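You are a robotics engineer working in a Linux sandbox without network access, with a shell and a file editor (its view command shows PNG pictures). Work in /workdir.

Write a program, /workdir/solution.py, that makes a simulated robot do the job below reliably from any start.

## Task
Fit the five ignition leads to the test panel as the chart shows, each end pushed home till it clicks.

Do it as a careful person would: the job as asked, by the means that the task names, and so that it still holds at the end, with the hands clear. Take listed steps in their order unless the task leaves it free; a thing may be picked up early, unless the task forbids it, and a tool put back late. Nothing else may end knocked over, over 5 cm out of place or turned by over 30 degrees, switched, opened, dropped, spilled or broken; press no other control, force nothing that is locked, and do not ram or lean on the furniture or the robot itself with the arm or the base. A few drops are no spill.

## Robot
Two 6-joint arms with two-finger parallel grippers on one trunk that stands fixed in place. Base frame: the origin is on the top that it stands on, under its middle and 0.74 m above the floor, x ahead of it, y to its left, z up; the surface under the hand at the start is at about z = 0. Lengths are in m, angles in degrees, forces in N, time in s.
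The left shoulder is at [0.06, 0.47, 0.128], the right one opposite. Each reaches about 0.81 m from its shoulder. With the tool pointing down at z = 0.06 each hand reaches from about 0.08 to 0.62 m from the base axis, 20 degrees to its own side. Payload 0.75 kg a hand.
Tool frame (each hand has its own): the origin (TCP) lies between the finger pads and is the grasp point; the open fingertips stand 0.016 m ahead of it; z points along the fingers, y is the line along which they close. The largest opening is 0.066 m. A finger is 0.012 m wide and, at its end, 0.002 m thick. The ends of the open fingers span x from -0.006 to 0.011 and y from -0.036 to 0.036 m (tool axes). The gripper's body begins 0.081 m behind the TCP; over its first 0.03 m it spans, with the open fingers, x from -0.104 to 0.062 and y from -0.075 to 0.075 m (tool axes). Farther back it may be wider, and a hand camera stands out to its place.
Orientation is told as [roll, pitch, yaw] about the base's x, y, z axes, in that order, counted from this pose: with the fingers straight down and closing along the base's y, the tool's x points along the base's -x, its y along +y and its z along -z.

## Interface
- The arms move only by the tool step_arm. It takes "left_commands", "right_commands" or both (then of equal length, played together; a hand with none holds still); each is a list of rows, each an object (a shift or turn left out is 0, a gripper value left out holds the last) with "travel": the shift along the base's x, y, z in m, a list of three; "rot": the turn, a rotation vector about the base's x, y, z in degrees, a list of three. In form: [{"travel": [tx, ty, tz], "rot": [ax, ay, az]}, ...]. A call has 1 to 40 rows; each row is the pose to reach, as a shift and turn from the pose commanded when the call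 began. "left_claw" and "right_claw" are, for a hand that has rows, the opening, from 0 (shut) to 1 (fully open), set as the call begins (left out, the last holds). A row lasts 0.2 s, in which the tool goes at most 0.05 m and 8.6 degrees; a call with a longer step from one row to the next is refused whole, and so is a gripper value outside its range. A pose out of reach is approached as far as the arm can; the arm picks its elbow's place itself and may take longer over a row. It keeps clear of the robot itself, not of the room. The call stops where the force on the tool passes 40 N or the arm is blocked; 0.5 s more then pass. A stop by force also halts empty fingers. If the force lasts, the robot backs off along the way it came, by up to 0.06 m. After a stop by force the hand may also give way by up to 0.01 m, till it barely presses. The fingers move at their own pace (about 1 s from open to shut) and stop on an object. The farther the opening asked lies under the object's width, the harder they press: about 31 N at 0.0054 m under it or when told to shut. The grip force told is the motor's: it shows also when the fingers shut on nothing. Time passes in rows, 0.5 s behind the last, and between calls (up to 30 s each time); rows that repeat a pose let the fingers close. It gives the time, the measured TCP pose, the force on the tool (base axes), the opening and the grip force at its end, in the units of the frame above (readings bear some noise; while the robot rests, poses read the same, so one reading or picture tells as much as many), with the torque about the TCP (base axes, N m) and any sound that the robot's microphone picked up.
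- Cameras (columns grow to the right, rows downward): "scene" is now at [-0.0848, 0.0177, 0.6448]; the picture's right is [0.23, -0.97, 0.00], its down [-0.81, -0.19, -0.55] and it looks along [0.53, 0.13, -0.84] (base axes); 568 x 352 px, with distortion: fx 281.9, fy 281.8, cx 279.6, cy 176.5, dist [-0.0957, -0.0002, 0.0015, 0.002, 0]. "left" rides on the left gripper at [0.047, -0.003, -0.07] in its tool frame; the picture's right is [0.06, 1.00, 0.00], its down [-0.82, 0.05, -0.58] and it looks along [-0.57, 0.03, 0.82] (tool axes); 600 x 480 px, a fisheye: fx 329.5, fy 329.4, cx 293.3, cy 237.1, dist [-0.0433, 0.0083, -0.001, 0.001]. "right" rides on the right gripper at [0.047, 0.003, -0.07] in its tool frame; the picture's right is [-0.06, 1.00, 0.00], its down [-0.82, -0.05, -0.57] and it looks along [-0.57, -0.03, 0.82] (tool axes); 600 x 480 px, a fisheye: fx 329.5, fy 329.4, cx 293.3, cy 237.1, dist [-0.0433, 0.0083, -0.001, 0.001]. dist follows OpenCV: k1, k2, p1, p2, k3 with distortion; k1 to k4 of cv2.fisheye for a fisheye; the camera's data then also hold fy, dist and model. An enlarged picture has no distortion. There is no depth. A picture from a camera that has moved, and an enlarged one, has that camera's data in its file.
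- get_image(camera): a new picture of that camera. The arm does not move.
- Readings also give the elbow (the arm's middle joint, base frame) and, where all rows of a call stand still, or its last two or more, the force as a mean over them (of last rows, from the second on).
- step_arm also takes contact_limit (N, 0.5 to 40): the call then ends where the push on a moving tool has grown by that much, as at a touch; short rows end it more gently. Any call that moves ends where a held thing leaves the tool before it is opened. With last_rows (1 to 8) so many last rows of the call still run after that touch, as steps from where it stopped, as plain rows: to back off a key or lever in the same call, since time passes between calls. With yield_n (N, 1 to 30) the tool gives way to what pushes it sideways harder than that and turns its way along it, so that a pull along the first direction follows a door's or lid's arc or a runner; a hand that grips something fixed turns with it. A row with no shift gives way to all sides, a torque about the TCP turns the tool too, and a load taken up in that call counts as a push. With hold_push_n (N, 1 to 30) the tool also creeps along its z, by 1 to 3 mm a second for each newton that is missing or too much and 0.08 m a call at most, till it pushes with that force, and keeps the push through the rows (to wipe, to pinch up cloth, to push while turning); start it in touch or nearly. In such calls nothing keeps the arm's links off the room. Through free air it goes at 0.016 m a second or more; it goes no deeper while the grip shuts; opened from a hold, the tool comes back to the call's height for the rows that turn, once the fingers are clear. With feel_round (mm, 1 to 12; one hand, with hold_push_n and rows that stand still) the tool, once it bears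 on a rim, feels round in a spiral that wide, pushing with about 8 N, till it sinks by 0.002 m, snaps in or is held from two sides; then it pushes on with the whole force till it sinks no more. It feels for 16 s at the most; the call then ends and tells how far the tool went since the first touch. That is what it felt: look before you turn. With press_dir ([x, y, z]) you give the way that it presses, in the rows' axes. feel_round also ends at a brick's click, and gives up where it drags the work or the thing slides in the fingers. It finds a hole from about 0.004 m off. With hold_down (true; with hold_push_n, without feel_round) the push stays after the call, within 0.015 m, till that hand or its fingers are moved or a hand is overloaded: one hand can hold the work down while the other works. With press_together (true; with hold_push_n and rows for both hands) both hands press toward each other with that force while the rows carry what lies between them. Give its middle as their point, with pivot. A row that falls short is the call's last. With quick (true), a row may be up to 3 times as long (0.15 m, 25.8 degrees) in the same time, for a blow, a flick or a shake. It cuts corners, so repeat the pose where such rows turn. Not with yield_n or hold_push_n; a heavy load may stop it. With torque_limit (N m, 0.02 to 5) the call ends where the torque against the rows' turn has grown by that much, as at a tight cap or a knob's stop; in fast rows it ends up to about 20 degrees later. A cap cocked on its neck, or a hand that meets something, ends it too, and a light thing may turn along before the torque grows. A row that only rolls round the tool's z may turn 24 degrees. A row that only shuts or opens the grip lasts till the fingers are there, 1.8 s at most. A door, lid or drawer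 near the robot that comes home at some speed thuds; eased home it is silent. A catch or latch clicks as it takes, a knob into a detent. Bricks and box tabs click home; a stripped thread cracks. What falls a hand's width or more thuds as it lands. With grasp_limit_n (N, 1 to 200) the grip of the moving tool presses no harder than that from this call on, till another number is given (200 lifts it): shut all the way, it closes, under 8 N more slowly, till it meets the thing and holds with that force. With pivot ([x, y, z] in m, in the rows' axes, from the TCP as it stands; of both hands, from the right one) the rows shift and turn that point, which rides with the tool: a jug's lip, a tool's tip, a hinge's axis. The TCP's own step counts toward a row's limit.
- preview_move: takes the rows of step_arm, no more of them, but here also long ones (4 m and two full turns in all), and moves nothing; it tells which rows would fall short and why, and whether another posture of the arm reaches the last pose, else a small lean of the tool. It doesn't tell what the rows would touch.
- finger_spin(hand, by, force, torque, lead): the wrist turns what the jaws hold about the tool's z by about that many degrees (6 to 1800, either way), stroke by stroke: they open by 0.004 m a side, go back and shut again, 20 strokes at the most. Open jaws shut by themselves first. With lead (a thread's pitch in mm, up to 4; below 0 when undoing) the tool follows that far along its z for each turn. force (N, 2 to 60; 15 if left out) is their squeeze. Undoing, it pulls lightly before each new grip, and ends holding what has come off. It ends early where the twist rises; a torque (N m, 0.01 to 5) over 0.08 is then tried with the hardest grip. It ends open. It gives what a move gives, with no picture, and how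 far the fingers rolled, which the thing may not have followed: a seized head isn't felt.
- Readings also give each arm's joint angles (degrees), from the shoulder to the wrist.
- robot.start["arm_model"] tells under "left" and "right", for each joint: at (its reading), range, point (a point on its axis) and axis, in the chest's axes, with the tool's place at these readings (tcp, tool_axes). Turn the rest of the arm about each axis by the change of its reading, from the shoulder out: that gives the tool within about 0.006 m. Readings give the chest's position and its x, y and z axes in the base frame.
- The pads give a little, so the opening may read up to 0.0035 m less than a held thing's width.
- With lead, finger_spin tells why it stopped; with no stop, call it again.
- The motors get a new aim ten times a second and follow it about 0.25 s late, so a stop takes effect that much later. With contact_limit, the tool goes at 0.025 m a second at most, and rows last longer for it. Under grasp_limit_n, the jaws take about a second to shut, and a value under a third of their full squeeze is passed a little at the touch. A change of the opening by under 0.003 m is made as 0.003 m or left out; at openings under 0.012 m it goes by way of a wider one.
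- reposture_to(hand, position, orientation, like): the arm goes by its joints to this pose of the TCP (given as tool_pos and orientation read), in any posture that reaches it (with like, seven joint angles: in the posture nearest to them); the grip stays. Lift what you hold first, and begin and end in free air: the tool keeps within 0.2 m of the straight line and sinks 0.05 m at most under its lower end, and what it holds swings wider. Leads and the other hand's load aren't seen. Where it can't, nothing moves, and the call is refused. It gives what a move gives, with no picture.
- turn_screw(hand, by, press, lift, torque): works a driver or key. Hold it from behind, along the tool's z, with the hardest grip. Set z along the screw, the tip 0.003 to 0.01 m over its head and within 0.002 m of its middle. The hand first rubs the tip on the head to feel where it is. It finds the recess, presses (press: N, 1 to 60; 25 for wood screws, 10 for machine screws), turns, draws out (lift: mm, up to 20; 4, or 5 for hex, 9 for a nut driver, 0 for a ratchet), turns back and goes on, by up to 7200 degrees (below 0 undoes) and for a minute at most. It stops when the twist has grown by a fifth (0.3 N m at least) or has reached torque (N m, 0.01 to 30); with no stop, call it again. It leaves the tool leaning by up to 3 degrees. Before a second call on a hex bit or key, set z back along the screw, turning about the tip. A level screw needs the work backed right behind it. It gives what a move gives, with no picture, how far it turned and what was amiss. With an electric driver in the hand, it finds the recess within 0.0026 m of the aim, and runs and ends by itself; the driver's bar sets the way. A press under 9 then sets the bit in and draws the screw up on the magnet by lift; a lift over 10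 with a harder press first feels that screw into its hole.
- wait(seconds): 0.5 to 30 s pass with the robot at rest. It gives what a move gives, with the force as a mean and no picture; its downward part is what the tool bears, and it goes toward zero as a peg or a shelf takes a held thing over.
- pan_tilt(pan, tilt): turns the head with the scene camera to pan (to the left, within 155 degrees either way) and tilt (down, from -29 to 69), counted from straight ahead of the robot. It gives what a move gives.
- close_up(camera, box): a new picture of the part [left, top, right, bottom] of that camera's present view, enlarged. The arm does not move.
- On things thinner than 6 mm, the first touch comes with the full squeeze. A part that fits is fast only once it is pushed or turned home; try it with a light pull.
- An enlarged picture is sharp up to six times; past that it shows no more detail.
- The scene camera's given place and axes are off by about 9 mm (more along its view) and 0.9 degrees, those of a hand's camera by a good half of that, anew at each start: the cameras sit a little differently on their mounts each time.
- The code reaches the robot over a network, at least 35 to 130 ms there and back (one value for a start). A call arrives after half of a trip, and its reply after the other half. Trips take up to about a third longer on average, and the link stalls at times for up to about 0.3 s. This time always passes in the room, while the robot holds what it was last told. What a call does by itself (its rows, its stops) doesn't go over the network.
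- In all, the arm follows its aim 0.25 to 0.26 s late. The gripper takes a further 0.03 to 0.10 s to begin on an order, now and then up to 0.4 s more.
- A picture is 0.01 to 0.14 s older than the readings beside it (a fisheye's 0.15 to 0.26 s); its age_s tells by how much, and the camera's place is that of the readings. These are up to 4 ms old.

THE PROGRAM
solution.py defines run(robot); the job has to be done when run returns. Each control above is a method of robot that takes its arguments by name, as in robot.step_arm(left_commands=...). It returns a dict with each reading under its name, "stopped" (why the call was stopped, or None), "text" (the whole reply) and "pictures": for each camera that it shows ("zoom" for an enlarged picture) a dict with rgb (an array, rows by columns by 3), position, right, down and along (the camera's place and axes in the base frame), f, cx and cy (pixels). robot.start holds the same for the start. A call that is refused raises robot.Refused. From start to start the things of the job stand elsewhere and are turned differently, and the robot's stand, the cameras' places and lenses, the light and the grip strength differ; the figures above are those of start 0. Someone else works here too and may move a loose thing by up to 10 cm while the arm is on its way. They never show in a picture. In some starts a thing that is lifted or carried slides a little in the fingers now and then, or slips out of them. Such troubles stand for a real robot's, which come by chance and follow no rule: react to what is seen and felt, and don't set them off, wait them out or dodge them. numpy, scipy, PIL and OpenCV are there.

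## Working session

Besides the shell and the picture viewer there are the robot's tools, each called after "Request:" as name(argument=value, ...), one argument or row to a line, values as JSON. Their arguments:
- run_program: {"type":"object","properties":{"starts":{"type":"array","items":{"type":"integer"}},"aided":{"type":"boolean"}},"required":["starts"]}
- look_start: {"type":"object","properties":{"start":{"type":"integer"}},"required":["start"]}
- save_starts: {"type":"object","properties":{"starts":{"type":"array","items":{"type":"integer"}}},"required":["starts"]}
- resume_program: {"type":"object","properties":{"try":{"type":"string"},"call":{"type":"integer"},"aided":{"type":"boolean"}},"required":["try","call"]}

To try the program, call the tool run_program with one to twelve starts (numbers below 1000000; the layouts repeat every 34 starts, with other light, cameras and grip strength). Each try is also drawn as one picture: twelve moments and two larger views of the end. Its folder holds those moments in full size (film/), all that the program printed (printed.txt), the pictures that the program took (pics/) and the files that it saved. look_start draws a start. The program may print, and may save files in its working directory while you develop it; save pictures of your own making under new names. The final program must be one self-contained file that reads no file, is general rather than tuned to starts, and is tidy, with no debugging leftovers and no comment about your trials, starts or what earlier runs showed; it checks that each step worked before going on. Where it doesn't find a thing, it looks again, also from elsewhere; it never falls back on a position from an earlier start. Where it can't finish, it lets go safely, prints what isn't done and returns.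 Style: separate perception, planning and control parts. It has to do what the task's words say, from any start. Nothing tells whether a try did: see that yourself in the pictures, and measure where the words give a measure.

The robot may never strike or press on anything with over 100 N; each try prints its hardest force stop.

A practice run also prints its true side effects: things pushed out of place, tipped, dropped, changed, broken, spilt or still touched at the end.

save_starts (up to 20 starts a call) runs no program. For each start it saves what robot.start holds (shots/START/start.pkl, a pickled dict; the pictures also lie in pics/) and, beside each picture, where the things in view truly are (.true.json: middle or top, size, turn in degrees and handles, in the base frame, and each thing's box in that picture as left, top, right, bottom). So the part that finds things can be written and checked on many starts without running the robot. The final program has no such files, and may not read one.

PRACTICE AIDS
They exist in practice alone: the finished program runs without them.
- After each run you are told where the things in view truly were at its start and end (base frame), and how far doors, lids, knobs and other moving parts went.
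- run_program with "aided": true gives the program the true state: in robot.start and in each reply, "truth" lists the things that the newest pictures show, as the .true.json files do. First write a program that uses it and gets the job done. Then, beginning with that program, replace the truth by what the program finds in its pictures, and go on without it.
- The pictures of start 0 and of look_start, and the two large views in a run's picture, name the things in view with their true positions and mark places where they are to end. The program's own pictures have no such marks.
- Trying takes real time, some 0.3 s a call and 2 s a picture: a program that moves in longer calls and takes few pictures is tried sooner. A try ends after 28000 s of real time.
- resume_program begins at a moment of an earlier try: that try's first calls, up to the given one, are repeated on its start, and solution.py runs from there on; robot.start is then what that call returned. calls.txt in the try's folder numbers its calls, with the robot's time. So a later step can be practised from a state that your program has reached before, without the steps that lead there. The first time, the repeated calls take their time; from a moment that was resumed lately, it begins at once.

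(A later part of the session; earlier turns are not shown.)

```bash
cd /workdir && cat src/i_task.py
```

```text
# ======================================================================================
# The job
# ======================================================================================

# The chart's leads from the bottom of the cap upward, so that no plug is in the fingers' way.
# Each has the hand that fits it best and its two ends, in the order in which they are best fitted.
CHART = [("left", (("boot", "2"), ("orange", "blue"))),
         ("right", (("orange", "green"), ("boot", "4"))),
         ("right", (("grey", "coil"), ("grey", "middle"))),
         ("left", (("boot", "1"), ("orange", "white"))),
         ("left", (("boot", "3"), ("orange", "yellow")))]
PLUG_FOR = {socket: kind for _, ends in CHART for kind, socket in ends}


def note(*words):  # DEV
    print(*words)  # DEV


@dataclass
class End:
    """A plug that is to be fitted; partner is the socket that holds the lead's other end already, if any."""
    hand: str
    kind: str
    socket: str
    partner: str


@dataclass
class Candidate:
    """A lying plug that may serve as an end, and what speaks against fitting it and against laying it elsewhere."""
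    end: End
    plug: Plug
    costs: np.ndarray
    rest: Rest


@dataclass
class Choice:
    """Which arm takes a plug and how, the holds that it may use, and whether it only lays the plug elsewhere."""
    candidate: Candidate
    arm: Arm
    grip: Grip
    holds: list
    shifting: bool


class Job:
    CRUISE = 0.15
    STANDS_OUT = 4.5 * MM
    TRIES, LOOKS, PRESSES, RESTARTS = 12, 4, 4, 2
    AIMS = (0, 0), (0, 0), (0, 1.5), (0, -1.5), (1.5, 0), (-1.5, 0)

    def __init__(self, robot):
        self.arms = {hand: Arm(robot, hand) for hand in SIDES}
        self.lookout = Lookout(robot, self.arms)
        self.room = None
        self.missed = []     # the plugs that were tried since the last one was fitted, and how
        self.restarts = dict.fromkeys(SOCKETS, 0)
        self.short = {}      # by how much the plugs that have not clicked stand out of their sockets

    # ---- deciding

    def leads_to_fit(self):
        """The open ends of each lead that is not yet fitted, with the half-fitted leads first."""
        plugged = {} if self.room is None else self.room.plugged
        leads = [[End(hand, kind, socket, other if other in plugged else None)
                  for (kind, socket), (_, other) in (ends, ends[::-1]) if socket not in plugged] for hand, ends in CHART]
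        return sorted(filter(None, leads), key=len)

    def candidates(self, ends):
        """The plugs that may serve as one of these ends. Where that is in doubt, look again from elsewhere."""
        half_fitted = [lead[0].partner for lead in self.leads_to_fit() if lead[0].partner]
        first, likely = ends[0], []
        for look in range(self.LOOKS):
            survey = self.lookout.survey(self.arms[first.hand], half_fitted, look)
            if first.partner:
                found = [self.second_end(first, plug) for socket, plug in survey.free.items() if socket == first.partner]
            else:
                found = [self.first_end(ends, plug, *survey.mates[plug]) for plug in survey.mates
                         if plug.kind in (end.kind for end in ends)]
            if found and survey.sure:
                return found
            likely = likely or found
        return likely

    def first_end(self, ends, plug, mate, bend):
        """Leads are taken from the proper hand's side, those in front of the panel and the nearer ones first.

        A lead is begun at the end that leaves the other trailing outward, clear of the fitted leads.
        If it lies badly for that, it is towed outward by the trailing end.
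        """
        room, side = self.room, SIDES[ends[0].hand]
        end = next(end for end in ends if end.kind == plug.kind)
        both, outward = [plug] if mate is None else [plug, mate], room.outward(plug.middle, side)
        cost = 8 * abs(outward) + 20 * (outward < -0.05) + 6 * (not any(map(room.in_front, both)))
        covered = any(map(room.under_leads, both))
        trailing = plug.kind == ends[1].kind if mate is None else side * bend > 0
        if trailing:
            return Candidate(end, plug, cost + np.array([14, 4]), Rest(outward + (0.25 if covered or not mate else 0.13)))
        socket = room.outward(room.seated(end.kind, end.socket).tip, side)
        cramped = covered or mate is not None and room.outward(mate.middle, side) < socket + 30 * MM
        return Candidate(end, plug, cost + np.array([8, 9] if cramped else [0, 6]), Rest(tether=mate and mate.rear))

    def second_end(self, end, plug):
        tether = self.room.seated(PLUG_FOR[end.partner], end.partner).rear
        return Candidate(end, plug, np.array([0, 5]) + 9 * self.room.under_leads(plug, but=end.partner), Rest(tether=tether))

    def choose(self, candidates):
        """The best grip on one of these plugs, by either arm, for fitting it or else for laying it elsewhere; or None."""
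        options = [(candidate.costs[shifting] + shifting * len(self.missed) + 3 * (arm.hand != candidate.end.hand),
                    candidate, arm, shifting)
                   for candidate in candidates for arm in self.arms.values() for shifting in (0, 1)]
        choices = []
        for handicap, candidate, arm, shifting in sorted(options, key=lambda option: option[0]):
            if any(choice.grip.cost < handicap for choice in choices):
                break
            plug, socket = candidate.plug, candidate.end.socket
            holds = shifting_holds(plug.kind) if shifting else fitting_holds(self.room, arm.model, arm.side, plug.kind, socket)
            grip = plan_grip(self.room, arm.model, plug, holds)
            if grip is not None:
                grip = place_fingers(grip, self.lookout.bench.clutter)
                misses = sum(same_place(plug, other) * (1 + (way == (arm, shifting))) for other, way in self.missed)
                choices.append(Choice(candidate, arm, replace(grip, cost=grip.cost + handicap + 2 * misses), holds, shifting))
        return min(choices, key=lambda choice: choice.grip.cost, default=None)

    # ---- handling

    def pick(self, choice):
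        """Hover over the plug until it lies as the grip expects, take it and lift it."""
        arm, grip = choice.arm, choice.grip
        arm.travel(self.room, grip.hover, self.CRUISE, opening=grip.opening + 12 * MM)
        for slack in (24 * MM, 6 * MM, 6 * MM):
            plug, finder = self.lookout.lying_plug(arm, grip.plug, slack)
            grip = plan_grip(self.room, arm.model, plug, choice.holds)
            if grip is None:
                raise Setback("the plug cannot be gripped where it lies")
            grip = place_fingers(grip, finder.clutter)
            miss = arm.pose.to(grip.hover)
            if norm(miss[:2]) < 10 * MM and abs(miss[2]) < 15 * MM and norm(miss[3:]) < 0.15:
                break
            arm.go(grip.hover)
        note("  grip", grip.pitch, grip.roll, grip.depth, grip.opening, grip.standoff * 1000, round(grip.cost, 2))  # DEV
        arm.go(grip.above, opening=grip.opening)
        if norm(arm.pose.to(grip.above)[:2]) > 2 * MM:
            arm.go(grip.above)
        arm.go(grip.pose.moved(-1.5 * MM * Z_AXIS), pace=8 * MM)
        if norm(arm.pose.to(grip.pose)[:3]) > 4 * MM:
            note("  first down", grip.pose.to(arm.pose)[:3] * 1000, arm.force)  # DEV
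            arm.go(grip.pose.moved(-1.5 * MM * Z_AXIS), pace=8 * MM)
        note("  down", grip.pose.to(arm.pose)[:3] * 1000, arm.force)  # DEV
        arm.grip(0.0)
        arm.held = grip.plug.seen_from(grip.pose)
        arm.go(grip.above, pace=8 * MM)
        arm.go(grip.hover, pace=10 * MM)
        if not choice.shifting:
            self.lookout.measure_hold(arm)
        elif arm.opening < 1.5 * MM:
            raise Setback("the fingers hold nothing")

    def planned_fit(self, arm, socket, *rolls):
        fit = plan_fit(self.room, arm.model, arm.side, arm.held, socket, *rolls)
        if fit is None:
            raise Setback("the plug cannot be fitted as it is held")
        return fit

    def fit(self, arm, socket):
        """Carry the held plug to its socket, push it home and let go of it."""
        seated = self.room.seated(arm.held.kind, socket)
        nose = seated.shape.nose
        fit = self.planned_fit(arm, socket)
        arm.travel(self.room, fit.drawn(nose + 40 * MM, 25 * MM), self.CRUISE, pace=30 * MM)
        for aside, above in self.AIMS:
            arm.go(fit.drawn(nose + 22 * MM))
            self.lookout.measure_hold(arm, at_socket=True)
            fit = self.planned_fit(arm, socket, (fit.roll - 5, fit.roll, fit.roll + 5))
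            fit = replace(fit, pose=fit.drawn(0, above * MM).moved(aside * MM * fit.pose.R[:, 1]))
            note("  fit", socket, fit.roll, round(fit.cost, 2), aside, above)  # DEV
            insertion = Insertion(arm, fit, seated, arm.held)
            if insertion.enter():
                insertion.push_home()
            if insertion.deep or not insertion.withdraw():
                self.note_fitted(insertion, socket)
                return self.leave(insertion)
        raise Setback(f"the plug does not go home in socket {socket}")

    def note_fitted(self, insertion, socket):
        self.room.plugged[socket], self.short[socket] = PLUG_FOR[socket], max(insertion.nose - insertion.depth, 2 * MM)
        if insertion.clicked:
            del self.short[socket]

    def note_empty(self, socket):
        del self.room.plugged[socket]
        self.short.pop(socket, None)

    def leave(self, insertion):
        """Let go of a plug that is in its socket."""
        arm = insertion.arm
        arm.relax()
        arm.held = None
        arm.grip(release_opening(insertion.held.kind))
        arm.go(arm.pose.moved(45 * MM * insertion.fit.up - 10 * MM * insertion.inward), pace=10 * MM)
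        note("   off", arm.force)  # DEV

    def retakes(self, socket, arms):
        """For each of these arms that can take the plug in this socket, the work on it."""
        seated = self.room.seated(PLUG_FOR[socket], socket)
        insertions = []
        for arm in arms:
            holds = fitting_holds(self.room, arm.model, arm.side, seated.kind, socket)
            if holds:
                held = usual_hold(seated.kind, min(holds, key=lambda hold: hold[3])[0])
                insertions.append(Insertion(arm, plan_fit(self.room, arm.model, arm.side, held, socket), seated, held))
        if not insertions:
            raise Setback(f"no hand can take the plug in socket {socket}")
        return insertions

    def retake(self, insertion, gap):
        """Grip a plug that stands out of its socket by this much."""
        arm, fit = insertion.arm, insertion.fit
        arm.travel(self.room, fit.drawn(gap + 10 * MM, 45 * MM), self.CRUISE, release_opening(insertion.held.kind) + MM)
        for up in (20 * MM, 0, 0):
            arm.go(fit.drawn(gap, up), pace=6 * MM)
        note("   at", *insertion.where())  # DEV
        arm.grip(0.0)

    def press(self, socket, number):
        """Take a plug anew that stands short of home, first with the arm that pushes harder there, and push on."""
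        mouth = self.room.panel.apply(SOCKETS[socket])
        insertions = self.retakes(socket, sorted(self.arms.values(), key=lambda arm: arm.weakness(mouth)))
        insertion = insertions[number % len(insertions)]
        note(insertion.arm.hand, "PRESS", socket, insertion.fit.roll, self.short[socket])  # DEV
        try:
            self.retake(insertion, self.short[socket])
            insertion.push_home()
            self.note_fitted(insertion, socket)
        finally:
            self.leave(insertion)

    def restart(self, end):
        """Pull out the fitted end of a lead whose other end is out of reach, and tow the lead into the open."""
        self.restarts[end.partner] += 1
        insertion, = self.retakes(end.partner, [self.arms[end.hand]])
        arm = insertion.arm
        note(arm.hand, "UNPLUG", end.partner, insertion.fit.roll)  # DEV
        try:
            self.retake(insertion, self.short.get(end.partner, 0.0))
            if not insertion.withdraw():
                raise Setback(f"the plug does not come out of socket {end.partner}")
        except Setback:
            self.leave(insertion)
            raise
        self.note_empty(end.partner)
        arm.held, self.missed = insertion.held, []
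        self.lay_aside(arm, Rest(outward=np.inf))

    def put_down(self, arm, rest):
        """Let go of the held plug just over a free spot."""
        pose = plan_rest(self.room, arm.model, self.lookout.bench, arm.held, arm.side, rest)
        if pose is not None:
            arm.travel(self.room, pose.moved(40 * MM * Z_AXIS), min(arm.pose.p[2] + 0.06, self.CRUISE), pace=30 * MM)
            arm.go(pose.moved(14 * MM * Z_AXIS), pace=8 * MM)

    def let_go(self, arm):
        arm.held = None
        arm.grip(30 * MM)
        if arm.pose.p[2] < HOVER:
            arm.go(arm.pose.moved(25 * MM * Z_AXIS), pace=12 * MM)

    def lay_aside(self, arm, rest):
        """Leave the hand empty, whatever it holds."""
        try:
            arm.relax()
            if arm.held is not None and arm.opening > 1.5 * MM:
                self.put_down(arm, rest)
        except Setback as setback:
            print(f"Letting go where the hand is: {setback}")
        self.let_go(arm)

    # ---- the whole

    def prepare(self):
        for arm in self.arms.values():
            arm.follow(line(arm.model, arm.angles, arm.model.posture(arm.parking)), opening=36 * MM)
        self.room = self.lookout.find_panel()
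        for arm in self.arms.values():
            self.lookout.calibrate(arm)

    def attempt(self, ends):
        """One try at a lead: look, take a plug, and fit it or lay it where it can be taken better."""
        choice, first = self.choose(self.candidates(ends)), ends[0]
        if first.partner and self.restarts[first.partner] < self.RESTARTS and (choice is None or choice.grip.cost > 8.5):
            return self.restart(first)
        if choice is None:
            raise Setback("no plug for it is seen that can be gripped")
        arm, candidate = choice.arm, choice.candidate
        note(arm.hand, candidate.plug.kind, candidate.end.socket, self.room.panel.local(candidate.plug.tip) * 1000, round(yaw_of(candidate.plug.axis)), "SHIFT" * choice.shifting, round(choice.grip.cost, 1))  # DEV
        self.missed.append((candidate.plug, (arm, choice.shifting)))
        try:
            self.pick(choice)
            if not choice.shifting:
                self.fit(arm, candidate.end.socket)
                self.missed = []
        finally:
            if self.missed:
                self.lay_aside(arm, candidate.rest)

    def review(self, ends):
        """Bring what is known of the fitted plugs, and of these ends, into line with what is seen."""
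        sockets = {*self.room.plugged, *(end.socket for end in ends)}
        gaps = self.lookout.plug_gaps({socket: kind for socket, kind in PLUG_FOR.items() if socket in sockets})
        for socket, gap in gaps.items():
            if socket not in self.room.plugged or gap > self.STANDS_OUT:
                self.room.plugged[socket], self.short[socket] = PLUG_FOR[socket], gap
        for socket in [socket for socket in self.room.plugged if socket not in gaps]:
            print(f"The plug is no longer in socket {socket}.")
            self.note_empty(socket)

    def work(self):
        tries, presses = dict.fromkeys(SOCKETS, 0), dict.fromkeys(SOCKETS, 0)
        while True:
            short = [socket for socket in self.short if presses[socket] < self.PRESSES]
            leads = [ends for ends in self.leads_to_fit() if tries[ends[0].socket] < self.TRIES]
            if not short and not leads:
                return
            socket = short[0] if short else leads[0][0].socket
            try:
                if short:
                    presses[socket] += 1
                    self.press(socket, presses[socket] - 1)
                else:
                    tries[socket] += 1
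                    self.attempt(leads[0])
            except Setback as setback:
                print(f"Setback at socket {socket}: {setback}")
                note("SETBACK", setback)  # DEV
            self.review([] if short else leads[0])

    def finish(self):
        """Leave the hands open and clear, and tell what is not done."""
        for arm in self.arms.values():
            try:
                if arm.held is not None:
                    self.let_go(arm)
                if self.room is not None:
                    arm.park(self.room)
            except Setback as setback:
                print(f"The {arm.hand} arm stays where it is: {setback}")
        left = [end.socket for lead in self.leads_to_fit() for end in lead] + list(self.short)
        print(f"Not done: no plug is home in {', '.join(left)}." if left else "All five leads are fitted.")


def run(robot):
    job = Job(robot)
    try:
        job.prepare()
        job.work()
    except Setback as setback:
        print(f"Giving up: {setback}")
    job.finish()
```

```bash
cd /workdir && cat src/g_control.py
```

```text
# ======================================================================================
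# Control: one arm
# ======================================================================================


class Setback(Exception):
    """A step did not work; the job looks again and tries anew."""


class Arm:
    """Moves one arm to true poses, and presses with it, in spite of its soft joints."""

    PLAY = np.radians([0.15, 0.6, 0.45, 0.15, 0.2, 0.18])     # by which friction makes each joint lag
    STIFFNESS = np.array([68.0, 200, 240, 45, 120, 8])         # of each joint, in N m a radian
    TURNING = np.radians(0.1)                                  # a joint's step that is worth a reversal
    MOST_LAG = 63 * MM                                         # beyond this a push needs hold_push_n
    EMPTY = 9 * MM                                             # an opening that is too narrow for a plug

    def __init__(self, robot, hand):
        self.robot, self.hand, self.side = robot, hand, SIDES[hand]
        self.nominal = Kinematics.of(robot.start, hand)
        self.calibration = Calibration(self.nominal, ORIGIN)
        self.lens = View(robot.start["pictures"][hand])
        self.parking = Pose(np.array([0.24, 0.48 * self.side, 0.33]), tool_axes(0, 0))
        self.heard, self.held = "", None
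        self.take(robot.start)
        self.mount = self.reading.inverse() @ self.lens.pose
        self.aim, self.slack = self.angles, np.zeros(6)

    @property
    def model(self):
        return self.calibration.model

    @property
    def pose(self):
        return self.model.forward(self.angles)

    def take(self, reply):
        """Note the readings of a reply."""
        axes = Rotation.from_euler("xyz", reply[f"{self.hand}_orientation"], degrees=True).as_matrix() @ TOOL_DOWN
        self.reading = Pose(np.array(reply[f"{self.hand}_tool_pos"]), axes)
        rough = np.radians(reply[f"{self.hand}_joint angles"])[JOINTS]
        fine = self.nominal.inverse(self.reading, rough)
        self.angles = fine if fine is not None and np.abs(fine - rough).max() < 0.03 else rough
        self.opening = reply[f"{self.hand}_opening"]
        self.force = np.array(reply.get(f"{self.hand}_mean force", reply[f"{self.hand}_wrist_force"]))  # DEV
        self.heard += str(reply.get("heard", ""))
        return reply

    def drive(self, aims, opening=None, **options):
        """Command these joint angles, one set a row. Returns why the call was stopped, or None."""
        origin = self.nominal.forward(self.aim)
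        steps = [origin.to(self.nominal.forward(aim)) for aim in aims]
        options[f"{self.hand}_commands"] = [{"travel": step[:3].tolist(), "rot": np.degrees(step[3:]).tolist()}
                                            for step in steps]
        if opening is not None:
            options[f"{self.hand}_claw"] = float(np.clip(opening / FULL_OPENING, 0, 1))
        try:
            stopped = self.take(self.robot.step_arm(**options))["stopped"]
        except self.robot.Refused as refusal:
            raise Setback(f"a move of the {self.hand} arm was refused: {refusal}") from refusal
        self.aim, self.slack = (self.angles, np.zeros(6)) if stopped else (aims[-1], self.slack)
        return stopped

    def rows(self, aims, pace):
        """The way from the present command through these aims, cut into steps that fit into a row."""
        rows = [self.aim]
        for aim in aims:
            step = self.nominal.forward(rows[-1]).to(self.nominal.forward(aim))
            count = int(max(norm(step[:3]) / pace, norm(step[3:]) / 0.11) + 0.999) or 1
            rows += list(np.linspace(rows[-1], aim, count + 1)[1:])
        return rows[1:]

    def grip(self, opening):
        self.drive([self.aim], opening)

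    def follow(self, path, pace=40 * MM, opening=None):
        """Pass through these postures; each joint's command leads by the play that it has to take up."""
        start = before = self.aim - self.PLAY * self.slack
        aims = []
        for angles in path:
            self.slack = np.clip(self.slack + (angles - before) / self.TURNING, -1, 1)
            aims.append(angles + self.PLAY * self.slack)
            before = angles
        rows = self.rows(aims, pace)
        for first in range(0, len(rows), 30):
            part = rows[first:first + 30]
            stopped = self.drive(part + part[-1:], opening)
            if stopped:
                raise Setback(f"the {self.hand} arm was {stopped}")
        trust = 0.6 + 0.4 * ramp(np.abs(before - start).max(), 0.03, 0.1)
        self.aim = self.aim + trust * (self.angles - before)

    def wound(self, pose, point, force):
        """The aim at which the joints are wound up so that a point of the tool at this pose presses with that force."""
        angles = self.model.inverse(pose, self.angles)
        if angles is None:
            raise Setback(f"the {self.hand} arm cannot reach that far")
        tool, points, axes = self.model.chain(angles)
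        jacobian = np.c_[np.cross(axes, tool.apply(point) - points), axes].T
        onward = angles - self.angles + np.linalg.solve(jacobian, np.r_[0.3 * MM * force, 0, 0, 0])
        return angles + self.PLAY * np.clip(onward / self.TURNING, -1, 1) + force @ jacobian[:3] / self.STIFFNESS

    def lag(self, aim):
        return self.nominal.forward(aim).p - self.reading.p

    def lean(self, steps, point):
        """Go through these poses and forces, with which a point of the held plug presses, a row each."""
        aims = [self.wound(pose, point, force) for pose, force in steps]
        self.drive(self.rows(aims, 25 * MM) + aims[-1:] * 2)
        if self.opening < self.EMPTY:
            raise Setback("the plug has slipped out of the fingers")

    def weakness(self, point):
        """Grows with how far the first joint gives when the hand pushes ahead at this point."""
        reach = (point - self.model.points[0])[:2]
        return norm(reach) * abs(reach[1])

    def push(self, pose, point, force):
        """Make for this pose while a point of the tool presses straight on with that force."""
        aim = self.wound(pose, point, force)
        share = min(self.MOST_LAG / norm(self.lag(aim)), 1)
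        self.lean([(pose, share * force)] * 3, point)
        if share < 1:
            way = unit(self.lag(aim) - self.lag(self.wound(pose, point, 0.9 * force)))
            self.drive(self.rows([aim], 40 * MM) + [aim] * 7, hold_push_n=float(force @ way), press_dir=way.tolist())

    def relax(self):
        """Stop pressing."""
        self.slack = np.zeros(6)
        self.drive(self.rows([self.angles] * 2, 25 * MM))

    def go(self, pose, pace=20 * MM, opening=None):
        """Move on a straight line to a pose nearby."""
        goal = self.model.inverse(pose, self.angles)
        if goal is None:
            raise Setback(f"the {self.hand} arm cannot reach that far")
        self.follow(line(self.model, self.angles, goal, pace), pace * 1.5, opening)

    def travel(self, room, pose, height, opening=None, pace=40 * MM):
        """Move to a pose far off, clear of the room."""
        goal = self.model.posture(pose)
        width = max(self.opening, opening or 0)
        path = None if goal is None else plan_route(room, self.model, self.angles, goal, width, self.held, height)
        if path is None:
            raise Setback(f"the {self.hand} arm has no clear way")
        self.follow(path, pace, opening)

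    def park(self, room):
        """Move out of the scene camera's view of the bench."""
        if norm(self.pose.p - self.parking.p) > 0.04:
            self.travel(room, self.parking, 0.2)

    def solids(self):
        """Hulls round the links and the hand."""
        tool, points, _ = self.model.chain(self.angles)
        foot = points[1] * [1, 1, 0]
        rods = [(foot, foot, 0.125), (foot, points[1], 0.09), (points[1], points[2], 0.06), (points[2], points[4], 0.06)]
        hand = [tool.apply(balls[:, None, :3] + (balls[:, 3, None, None] + 8 * MM) * BALL)
                for balls in (HAND_BODY, finger_balls(self.opening))]
        return [np.r_[a + radius * BALL, b + radius * BALL] for a, b, radius in rods] + hand


# ======================================================================================
# Control: pushing a plug home
# ======================================================================================


class Insertion:
    """Works the plug that an arm holds into one socket."""

    INSIDE, OFF_LINE, LAST_STRETCH = 4 * MM, 3.5 * MM, 6.5 * MM
    # Forces ahead, away from the arm's own side and up, one after the other whenever the plug stands still.
    PUSHES = [(10, 0, 0), (14, 0, 0), (18, 0, 0), (22, 0, 3), (24, 5, -3), (24, -4, 0), (26, 5, 3), (26, 0, -4), (28, 6, 0)]

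    def __init__(self, arm, fit, seated, held):
        self.arm, self.fit, self.seated, self.held = arm, fit, seated, held
        self.nose, self.inward, self.tip = seated.shape.nose, seated.axis, held.tip
        arm.heard = ""

    @property
    def depth(self):
        """How far the tip is beyond the socket's mouth."""
        return self.nose + (self.arm.pose.apply(self.tip) - self.seated.tip) @ self.inward

    @property
    def in_line(self):
        return norm(np.cross(self.arm.pose.apply(self.tip) - self.seated.tip, self.inward)) < self.OFF_LINE

    @property
    def clicked(self):
        return "snap" in self.arm.heard and self.depth > self.nose - self.INSIDE

    @property
    def deep(self):
        """Whether the socket would hold the plug by itself."""
        return self.clicked or self.in_line and self.depth > self.nose - self.LAST_STRETCH

    def pose_at(self, depth):
        return self.fit.drawn(self.nose - depth)

    def where(self):  # DEV
        plug = self.held.carried_by(self.arm.pose)  # DEV
        return (plug.tip - self.seated.tip + self.nose * self.inward) * 1000, np.degrees(np.cross(self.inward, plug.axis))[1:], self.arm.force, self.arm.heard  # DEV

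    def enter(self):
        """Set the tip on the mouth and circle it under a light push until it slips in."""
        for gap in (10, 3):
            self.arm.go(self.pose_at(-gap * MM), pace=4 * MM)
        note("   set", *self.where())  # DEV
        steps = [(self.pose_at(depth * MM), np.zeros(3)) for depth in (-1, 1, 3)]
        for force, radius in ((4, 1.5), (7, 2.5), (10, 2.5)):
            centre = self.pose_at(max(self.depth, MM) + 2 * MM)
            ring = [centre.moved(radius * MM * turn(angle * self.inward) @ self.fit.up)
                    for angle in np.linspace(0, 2 * np.pi, 9)]
            self.arm.lean(steps + [(pose, force * self.inward) for pose in [centre] * 2 + ring + [centre]], self.tip)
            note("   wiggle", force, *self.where())  # DEV
            if self.depth > self.INSIDE or not self.in_line:
                break
            steps = []
        return self.depth > self.INSIDE and self.in_line

    def shove(self, way, pushes, done):
        """Push (way 1) or pull (way -1) until done, harder and with a waggle each time that the plug stands still."""
        pushes = list(pushes)
        while pushes and not done():
            before, (ahead, aside, up) = self.depth, pushes[0]
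            lead = np.clip(self.nose + MM - before, MM, 3 * MM) if way > 0 else -4 * MM
            force = way * (ahead * self.inward - aside * self.arm.side * Y_AXIS) + up * Z_AXIS
            self.arm.push(self.pose_at(before + lead), self.tip, force)
            note("   push" if way > 0 else "   pull", ahead, *self.where())  # DEV
            if way * (self.depth - before) < 2 * MM:
                del pushes[0]
        self.arm.relax()

    def push_home(self):
        self.shove(1, self.PUSHES, lambda: self.clicked or not self.in_line or self.depth > self.nose + 8 * MM)

    def withdraw(self):
        """Draw the plug out; False if it is fast in the socket."""
        self.arm.relax()
        self.shove(-1, [(0, 0, 0), (3, 0, 0), (6, 0, 0)] + self.PUSHES, lambda: self.depth < 0)
        if self.depth > self.INSIDE and self.in_line:
            return False
        self.arm.go(self.pose_at(-22 * MM), pace=8 * MM)
        return True
```

```bash
cd /workdir && ls dev dev/sv | head -150 | tr '\n' ' '; echo; cat dev/svlib.py dev/svshow.py dev/dec.py dev/build.sh; cat dev/lay.py | head -40
```

```text
dev: _j.py all_src.py b1.py ba1.pkl ba1.py base0.py bp_023_start25_160.pkl bp_023_start25_165.pkl bp_023_start25_170.pkl bp_023_start25_209.pkl bp_023_start25_214.pkl bp_023_start25_219.pkl build.sh c1.py calls.py dec.py dump.py e10.py e11.py e12.py e13.py e2.py e3.py e4.py e5.py e6.py e7.py e8.py e9.py ed.py ell.py fing.py fitlib.py fits.py g1.py jump.py jump.sh k1.pkl k1.py k2.py k3.pkl k3.py k4.py k5.py k6.py k7.py last.py lay.py lib.py logproxy.py lv.py mont.py o1.py old_g_control.txt old_h_task.txt p1.py p2.py p3.py panels.pkl panels.py pics.py prof.py prof2.py resume.py s1.py s2.py s3.py s4.py s5.py src023 src026 src028 sv sv.py svlib.py svshow.py t1.py t2.py t3.py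 t4.py t5.py t6.py v1.py x1.py  dev/sv: 028_start35_031.pkl 028_start35_066.pkl 028_start35_123.pkl 028_start35_139.pkl 028_start35_165.pkl 028_start35_177.pkl 028_start35_205.pkl 028_start35_230.pkl 028_start35_255.pkl 028_start35_284.pkl 028_start35_317.pkl 028_start35_348.pkl 028_start36_031.pkl 028_start36_058.pkl 028_start36_062.pkl 028_start36_067.pkl 028_start36_096.pkl 028_start36_121.pkl 028_start36_125.pkl 028_start36_163.pkl 028_start36_187.pkl 028_start36_213.pkl 028_start36_240.pkl 028_start36_266.pkl 028_start36_285.pkl 028_start36_293.pkl 028_start36_303.pkl 028_start36_331.pkl 028_start39_032.pkl 028_start39_061.pkl 028_start39_094.pkl 028_start39_120.pkl 028_start39_148.pkl 028_start39_174.pkl 028_start39_201.pkl 028_start39_231.pkl 028_start39_268.pkl 028_start39_278.pkl 028_start39_305.pkl 028_start39_333.pkl 028_start39_349.pkl 028_start39_359.pkl 028_start39_392.pkl 028_start40_031.pkl 028_start40_057.pkl 028_start40_086.pkl 028_start40_111.pkl 028_start40_145.pkl 028_start40_161.pkl 028_start40_187.pkl 028_start40_215.pkl 028_start40_243.pkl 028_start40_282.pkl 028_start40_298.pkl 028_start40_337.pkl 028_start42_031.pkl 028_start42_057.pkl 028_start42_084.pkl 028_start42_110.pkl 028_start42_141.pkl 028_start42_157.pkl 028_start42_182.pkl 028_start42_209.pkl 
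import sys; sys.path.insert(0,'/workdir/dev')
from lib import *
import lib
def load_sv(name):
    d=pickle.load(open(f'/workdir/dev/sv/{name}.pkl','rb'))
    P=[(View(lib._Pic(pic),Pose(p,R)),cv2.imdecode(h,0)) for pic,p,R,h in d['pics']]
    room=Room(Pose(*d['panel'])); room.plugged=d['plugged']
    return P,room,d['look']
def half_of(room): return [a[1] for _,e in CHART for a,b in (e,e[::-1]) if a[1] in room.plugged and b[1] not in room.plugged]
from svlib import *
# svshow.py cols name... : the bench maps' plugs drawn into the first (or left) picture, cropped
ims=[];lab=[]
for name in sys.argv[2:]:
    k=0
    if name.endswith('r'): name,k=name[:-1],-1
    P,room,look=load_sv('028_start'+name if len(name)<8 else name); B=BenchMap(P); plugs=B.plugs()
    v,h=P[k]; im=v.rgb[:,:,::-1].copy(); im[h>0]=im[h>0]//4*3
    for p in plugs: dots(im,v.project(np.linspace(p.tip,p.rear,8)),{'boot':(0,0,255),'orange':(0,255,0),'grey':(255,255,0)}[p.kind],0.8)
    if not (look and k==0): im=cv2.resize(im[0:290,110:560] if k==0 else im[0:290,0:450],None,fx=1.3,fy=1.3,interpolation=cv2.INTER_CUBIC)
    else: im=cv2.resize(im[:387],(585,377))
    ims.append(im); lab.append(name[-6:])
    print(name,[(p.kind[0],*np.round(room.panel.local(p.tip)[:2]*1000).astype(int).tolist()) for p in plugs])
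montage(ims,int(sys.argv[1]),'/workdir/view/m1.png',1.0,lab)
import sys,glob,re
for a in sys.argv[1:]:
  for f in sorted(glob.glob(f'/workdir/runs/{a}*/notes.txt')):
    out=[]
    for l in open(f):
        w=l.split()
        if len(w)<3: continue
        if w[1] in('left','right') and w[2]!='mount':
            if w[2] in('PRESS','UNPLUG'): out.append(f'{w[0]}{w[1][0]}:{w[2]}-{w[3]}')
            else:
                n=[float(x) for x in re.findall(r'-?\d+\.?\d*',l.split('[')[2])]
                out.append(f"{w[0]}{w[1][0]}:{w[2][0]}>{'~' if 'SHIFT' in l else w[3][:2]}({n[0]:.0f},{n[1]:.0f},{n[3]:.0f})"+(f'c{n[4]:.0f}' if n[4]%6>2 and 0 else ''))
        if w[1]=='SETBACK': out.append('!'+'_'.join(w[3:6]))
        if w[1]=='survey' and w[2]!='0': out.append('L'+w[2])
    print(f.split('/')[-2],' '.join(out))
#!/bin/bash
cd /workdir
for f in src/[a-y]*.py; do cat $f; done > solution.py
for f in "$@"; do cat dev/$f.py >> solution.py; done
python -m py_compile solution.py && wc -l solution.py
import sys; sys.path.insert(0,'/workdir/dev')
from lib import *
for s in range(34):
    st=pickle.load(open(f'/workdir/shots/{s}/start.pkl','rb'))
    T=json.load(open(glob.glob(f'/workdir/shots/{s}/pics/*scene.true.json')[0]))
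    T=T if isinstance(T,list) else T.get('things',T)
    v=View(st['pictures']['scene']); p=guess_panel(v).p
    rows=[]
    for t in T:
        if 'plug' in t['name'] and 'lead' not in t['name']:
            m=np.array(t['centre'])-p; rows.append((round(m[1]*1000),round(m[0]*1000),t['name'][0]))
    rows.sort(reverse=True)
    print(s,(p[:2]*1000).round(),' '.join(f'{k}({x},{y})' for y,x,k in rows))
```

```bash
cd /workdir && ls dev/sv | wc -l; ls dev/sv | sed 's/_[0-9]*.pkl//' | sort | uniq -c; python dev/dec.py 028; cd dev && python svshow.py 3 36_213 36_240 36_266 36_285 36_293 36_303
```

```text
176
     12 028_start35
     16 028_start36
     15 028_start39
     12 028_start40
     11 028_start42
     14 028_start44
     10 028_start45
     23 028_start46
     11 028_start48
     21 028_start49
     11 028_start55
     20 028_start59
028_start35 [31]l:b>2(14,217,14) [66]l:o>bl(-12,264,28) [107]r:PRESS-blue [123]r:b>~(136,-186,17) [139]r:o>gr(-69,-267,-17) [165]r:b>4(-119,-237,-67) !right_arm_was [177]r:b>4(-125,-238,-70) [205]r:g>co(-75,-159,-24) [230]r:g>mi(-73,-231,-50) [255]l:b>1(171,415,10) [284]l:o>wh(-48,341,43) [317]l:b>3(-53,458,7) [348]l:o>ye(-126,320,74)
028_start36 [31]l:b>2(121,385,21) L1 L2 [67]l:o>bl(-69,375,61) [96]r:o>gr(159,-199,-24) L1 [125]r:b>4(-35,-135,-31) [163]r:g>co(4,-164,25) [187]r:g>mi(-36,-206,-37) [213]l:b>1(-26,244,-27) [240]l:o>wh(110,306,2) [266]l:o>~(-280,284,129) [285]l:o>~(-177,66,-120) !plug_is_no [293]l:o>~(-180,62,-152) !plug_is_no [303]l:b>3(-122,260,90) [331]l:o>ye(-194,313,180)
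028_start39 [32]l:b>2(-62,212,-3) [61]l:o>bl(-36,291,37) [94]r:o>gr(-2,-286,-8) [120]r:b>4(-75,-241,-58) [148]r:g>co(-34,-101,-35) [174]r:g>mi(-12,-189,-26) [201]l:b>1(119,391,-30) [231]l:o>wh(-46,367,46) [268]l:o>~(-59,141,41) !plug_is_no [278]l:o>ye(43,436,-16) [305]l:UNPLUG-yellow [333]l:o>~(-40,246,8) [349]l:o>~(-56,141,40) !plug_is_no [359]l:b>3(-138,140,-64) [392]l:o>ye(-124,366,62)
028_start40 [31]l:b>2(-50,289,20) [57]l:o>bl(-76,328,48) [86]r:o>gr(46,-286,37) [111]r:b>4(-0,-244,-38) [145]r:g>~(108,-263,-16) [161]r:g>co(-10,-237,4) [187]r:g>mi(-101,-286,-63) [215]l:b>1(143,359,-8) [243]l:o>wh(-66,396,45) [282]l:o>~(85,329,27) [298]l:b>3(-80,396,22) [337]l:o>ye(-92,352,99)
028_start42 [31]l:b>2(-83,222,16) [57]l:o>bl(-74,313,52) [84]r:o>gr(120,-212,27) [110]r:b>4(-78,-219,-55) [141]r:g>~(-49,-113,3) [157]r:g>co(-47,-69,17) [182]r:g>mi(-80,-253,-56) [209]l:b>1(45,371,11) [235]l:o>wh(-68,351,49) [261]l:b>3(111,483,14) [291]l:o>ye(-130,326,74)
028_start44 [33]l:b>2(-24,225,-7) [65]l:o>bl(-28,283,33) [92]r:o>gr(124,-240,-52) [120]r:b>4(-67,-214,-61) !right_arm_was [132]r:b>4(-71,-214,-66) !right_arm_was [144]r:UNPLUG-green [167]r:o>gr(-54,-415,-32) [193]r:b>4(-63,-227,-62) [223]r:g>co(-24,-111,-19) [249]r:g>mi(-23,-197,-31) [275]l:b>1(139,386,-15) [304]l:o>wh(-52,335,40) [333]l:b>3(34,452,-32) [363]l:o>ye(-89,311,59)
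028_start45 [31]l:b>2(-86,284,34) [58]l:o>bl(-126,328,69) [86]r:o>gr(181,-278,-23) [113]r:b>4(-81,-248,-62) [145]r:g>co(-100,-164,20) [170]r:g>mi(-41,-213,-40) [197]l:b>1(-38,359,-5) [224]l:o>wh(-77,364,53) [261]l:b>3(163,432,12) [291]l:o>ye(-102,328,72)
028_start46 [31]l:b>2(168,306,-4) [59]l:o>bl(-121,314,63) [93]r:b>4(92,-343,-35) [125]r:o>gr(-82,-86,-47) [150]r:g>~(88,-202,-22) [166]r:g>co(-10,-212,-3) [192]r:g>mi(-95,-249,-59) [217]l:b>1(62,363,11) [246]l:o>wh(-1,361,20) [273]l:o>~(-84,358,39) [289]l:o>~(-95,310,29) [305]l:o>~(-80,326,27) [321]l:o>~(-79,321,26) [337]l:o>~(-76,311,23) [353]l:o>~(-76,336,28) [369]l:o>~(-78,331,28) [385]l:o>ye(-80,328,27) L1 L2 [423]l:UNPLUG-yellow [448]l:o>~(-74,357,35) [464]l:o>~(-77,353,35) [480]l:o>~(-81,334,32)
028_start48 [31]l:b>2(-88,173,-4) [59]l:o>bl(-17,277,29) [85]r:o>gr(95,-218,-9) [113]r:b>4(-88,-192,-58) [153]r:g>~(-68,-127,-20) [169]r:g>co(-44,-81,14) [194]r:g>mi(-78,-253,-54) [220]l:b>1(53,300,-31) [248]l:o>wh(-34,321,33) [272]l:b>3(-30,342,-15) [299]l:o>ye(-106,288,64)
028_start49 [31]l:b>2(-48,222,-15) [59]l:o>bl(-32,289,34) [87]r:o>gr(128,-213,-16) [114]r:b>4(-51,-230,-52) [148]r:g>~(-18,-112,-29) [164]r:g>co(-69,-164,23) [191]r:g>mi(-108,-258,-65) [217]l:b>1(184,446,7) L1 L2 [255]l:o>wh(16,396,24) [283]l:b>3(56,349,-12) L1 L2 L3 [325]l:UNPLUG-3 [349]l:o>ye(-76,475,1) L1 [385]l:UNPLUG-yellow [407]l:b>3(-140,229,-50) [434]l:o>ye(-151,347,67)
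028_start55 [33]l:b>2(-48,208,17) [60]l:o>bl(-34,292,35) [87]r:o>gr(39,-256,-12) [114]r:b>4(-56,-215,-50) [147]r:g>~(-4,-76,8) [163]r:g>co(-86,-112,34) [188]r:g>mi(-105,-257,-62) [213]l:b>1(56,304,-22) [240]l:o>wh(-31,324,32) [268]l:b>3(153,396,-15) [296]l:o>ye(-109,289,65)
028_start59 [31]l:b>2(85,406,32) [60]l:o>bl(-60,322,50) [86]r:o>gr(67,-281,4) L1 [119]r:b>4(-71,-188,-52) [160]l:PRESS-4 [178]r:g>~(6,-81,-7) [194]r:g>co(-54,-121,26) [221]r:g>mi(-107,-256,-63) [248]l:b>1(30,469,10) L1 [280]l:o>wh(-103,368,64) [305]l:o>~(164,303,-14) [325]l:b>3(13,354,-15) [353]l:UNPLUG-3 [377]l:o>ye(-59,395,-17) [403]l:UNPLUG-yellow [427]l:o>ye(-77,506,6) [456]l:UNPLUG-yellow [480]l:o>ye(-64,524,52) [511]l:b>3(-98,219,80)
36_213 [('o', -9, 318), ('o', 109, 305), ('b', -26, 244)]
36_240 [('o', 110, 306), ('o', -14, 322), ('o', -53, 309)]
36_266 [('o', -280, 284)]
36_285 [('o', -178, 294), ('b', -95, 260), ('o', -177, 66)]
36_293 [('o', -178, 294), ('b', -103, 258), ('o', -177, 61), ('o', -180, 62)]
36_303 [('o', -178, 294), ('b', -122, 261)]
```

View /workdir/view/m1.png

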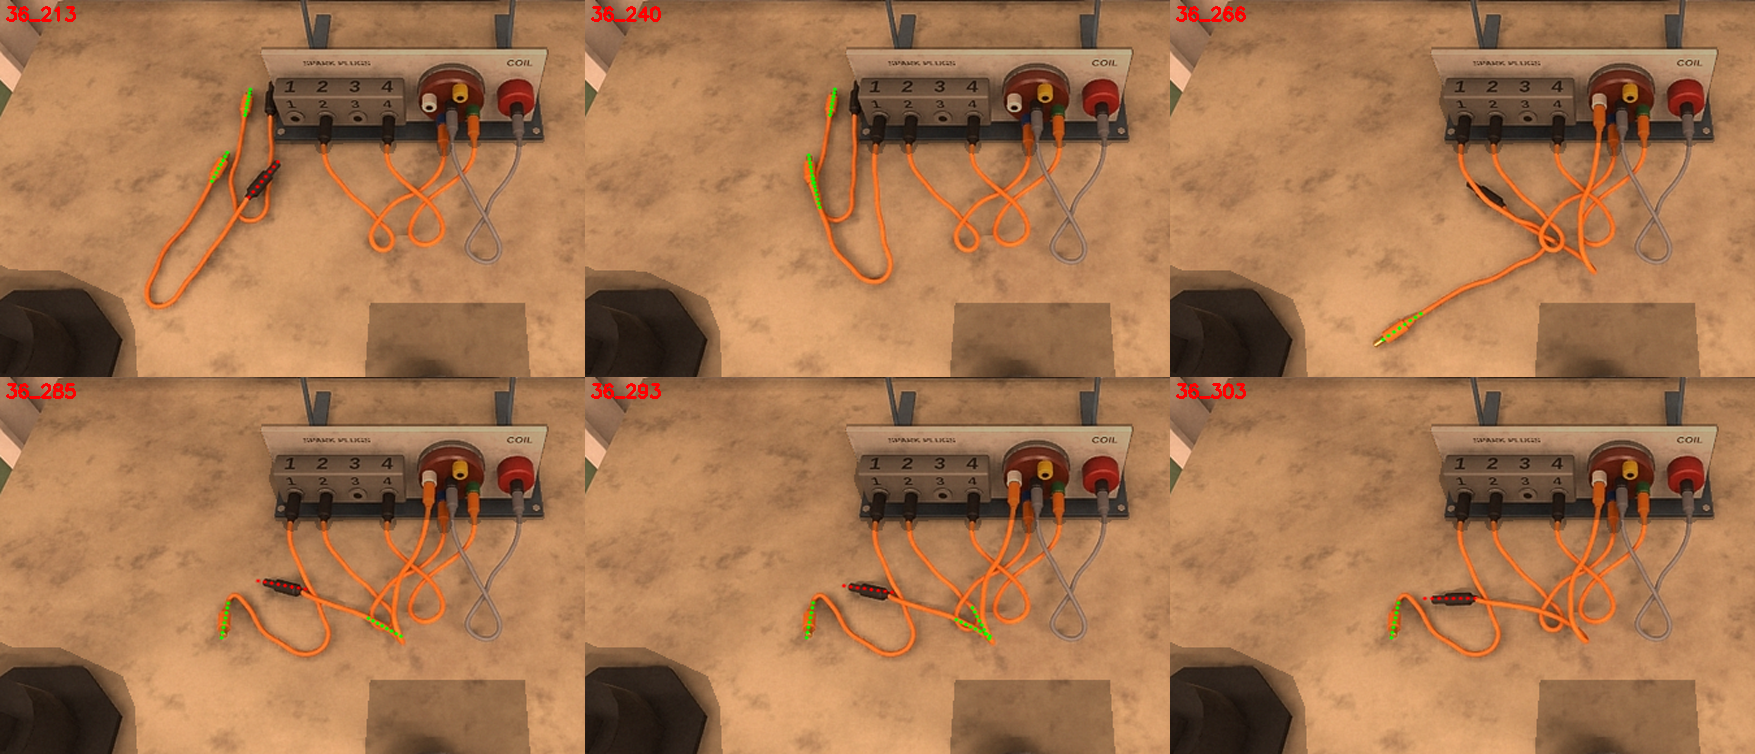

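```bash
cd /workdir/dev && ls sv | grep start46 | tr '\n' ' '; python svshow.py 3 46_217 46_246 46_273 46_289 46_385 46_448
```

```text
028_start46_031.pkl 028_start46_059.pkl 028_start46_093.pkl 028_start46_125.pkl 028_start46_150.pkl 028_start46_166.pkl 028_start46_192.pkl 028_start46_217.pkl 028_start46_246.pkl 028_start46_273.pkl 028_start46_289.pkl 028_start46_305.pkl 028_start46_321.pkl 028_start46_337.pkl 028_start46_353.pkl 028_start46_369.pkl 028_start46_385.pkl 028_start46_414.pkl 028_start46_418.pkl 028_start46_423.pkl 028_start46_448.pkl 028_start46_464.pkl 028_start46_480.pkl 46_217 [('o', -48, 412), ('b', 62, 363), ('o', 44, 401), ('b', -46, 352)]
46_246 [('o', -48, 413), ('o', -1, 361), ('b', -108, 263)]
46_273 [('o', -84, 358)]
46_289 [('o', -95, 310)]
46_385 [('o', -80, 327)]
46_448 [('o', -74, 357)]
```

View /workdir/view/m1.png

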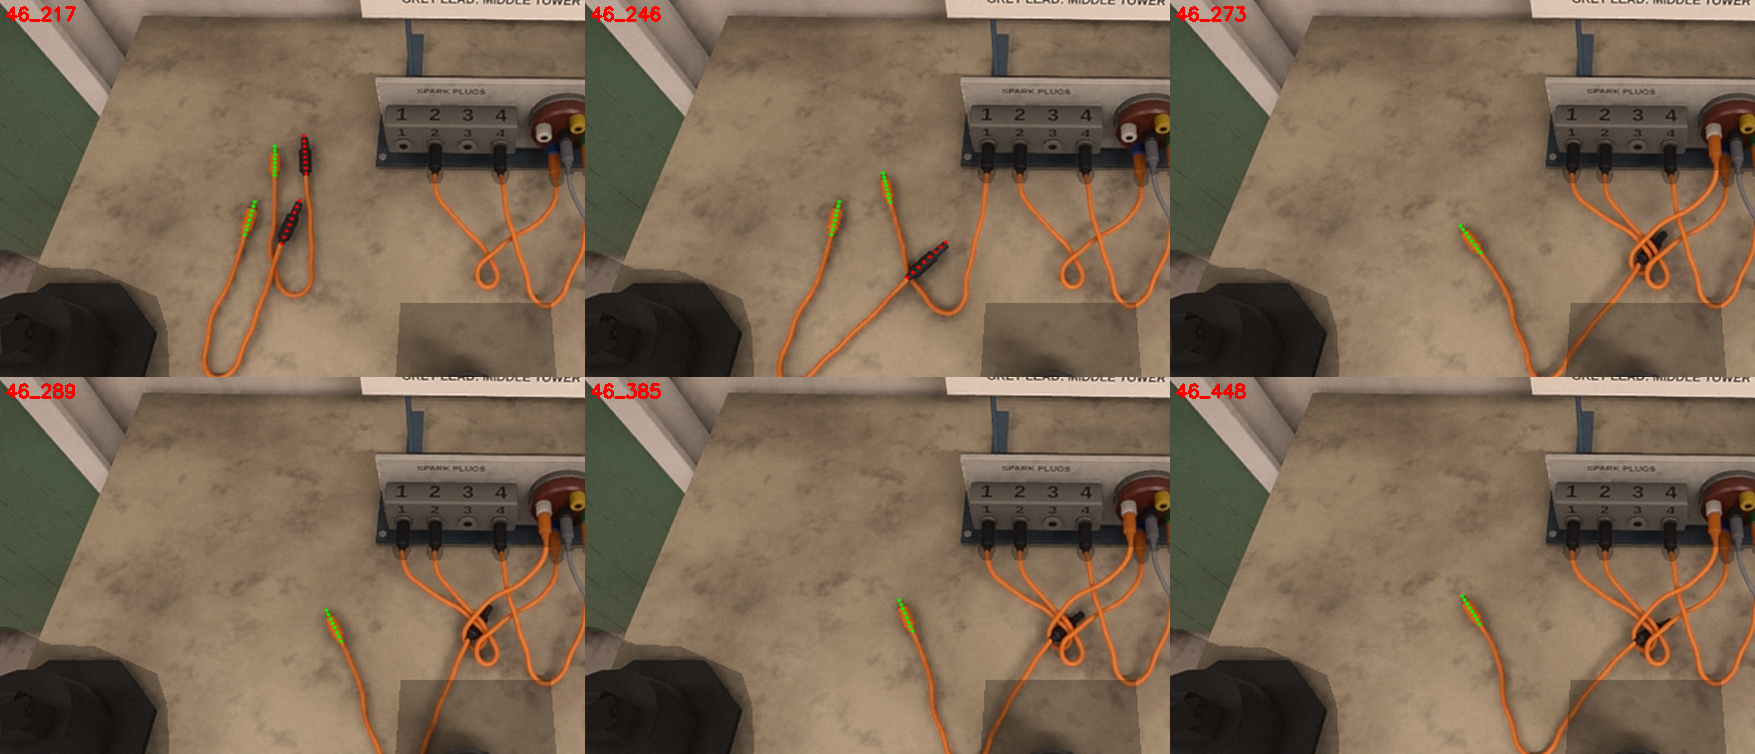

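```bash
cd /workdir && grep -h -A1 "first down" runs/028*/notes.txt | cut -c1-110 | grep -v '^--' | head -60; grep -h " down" runs/028*/notes.txt | grep -v first | python -c "
import sys,re,numpy as np
A=np.array([[float(x) for x in re.findall(r'-?\d+\.?\d*',l)[1:7]] for l in sys.stdin])
print(len(A)); print(np.percentile(A,[1,5,25,50,75,95,99],axis=0).round(1))"; grep -h "panel" runs/028*/notes.txt | cut -c1-80
```

```text
[169]   first down [-0.4 -5.5  2.4] [-9.  -8.1 26.9]
[173] SETBACK the right arm was stopped in row 2 (right hand): the force on the tool passed its limit at 40 N 
[282]   first down [  2.1 -11.1   6.7] [ 2.3 -5.8 12.1]
[283]   down [ 1.9 -9.6  5.9] [ 0.6 -7.3 15.7]
[124]   first down [ 5.2  5.9 11.9] [-5.3  0.5 27. ]
[128] SETBACK the right arm was stopped in row 3 (right hand): the force on the tool passed its limit at 42 N 
[136]   first down [ 3.7  4.4 12. ] [-4.9  0.3 28.3]
[140] SETBACK the right arm was stopped in row 3 (right hand): the force on the tool passed its limit at 50 N 
[64]   first down [ 1.2 -1.   4.6] [-4.7  0.1 19.3]
[65]   down [ 1.  -1.   4.2] [-10.4   3.9  26. ]
148
[[ -2.3  -2.4  -2.2 -10.1  -4.9   1.8]
 [ -1.2  -1.1  -1.1  -6.8  -2.1   2.4]
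 [ -0.7  -0.3   0.1  -3.   -0.7   4.6]
 [ -0.4   0.1   0.4  -1.5   0.2   7.9]
 [  0.    0.5   1.   -0.1   1.   11.3]
 [  0.7   1.    1.7   1.1   2.1  16.5]
 [  1.5   1.4   3.9   1.5   4.8  22.3]]
[5] panel [ 435.1 -109.8    0. ] 0.7909 10
[5] panel [389.6  -8.9   0. ] 0.5453 10
[5] panel [ 442.  -133.2    0. ] -0.3647 10
[5] panel [430.8 -17.8   0. ] 0.4647 9
[5] panel [384.9 -80.1   0. ] -0.4481 10
[5] panel [ 429.4 -121.9    0. ] -0.6814 10
[5] panel [388.3 -69.4   0. ] -0.4233 10
[5] panel [ 342.1 -123.     0. ] -0.151 10
[5] panel [438.1  11.8   0. ] -0.3855 10
[5] panel [429.  -55.1   0. ] -0.8605 10
[5] panel [427.1 -30.2   0. ] -0.8082 9
[5] panel [421.8  34.9   0. ] 0.3564 10
```

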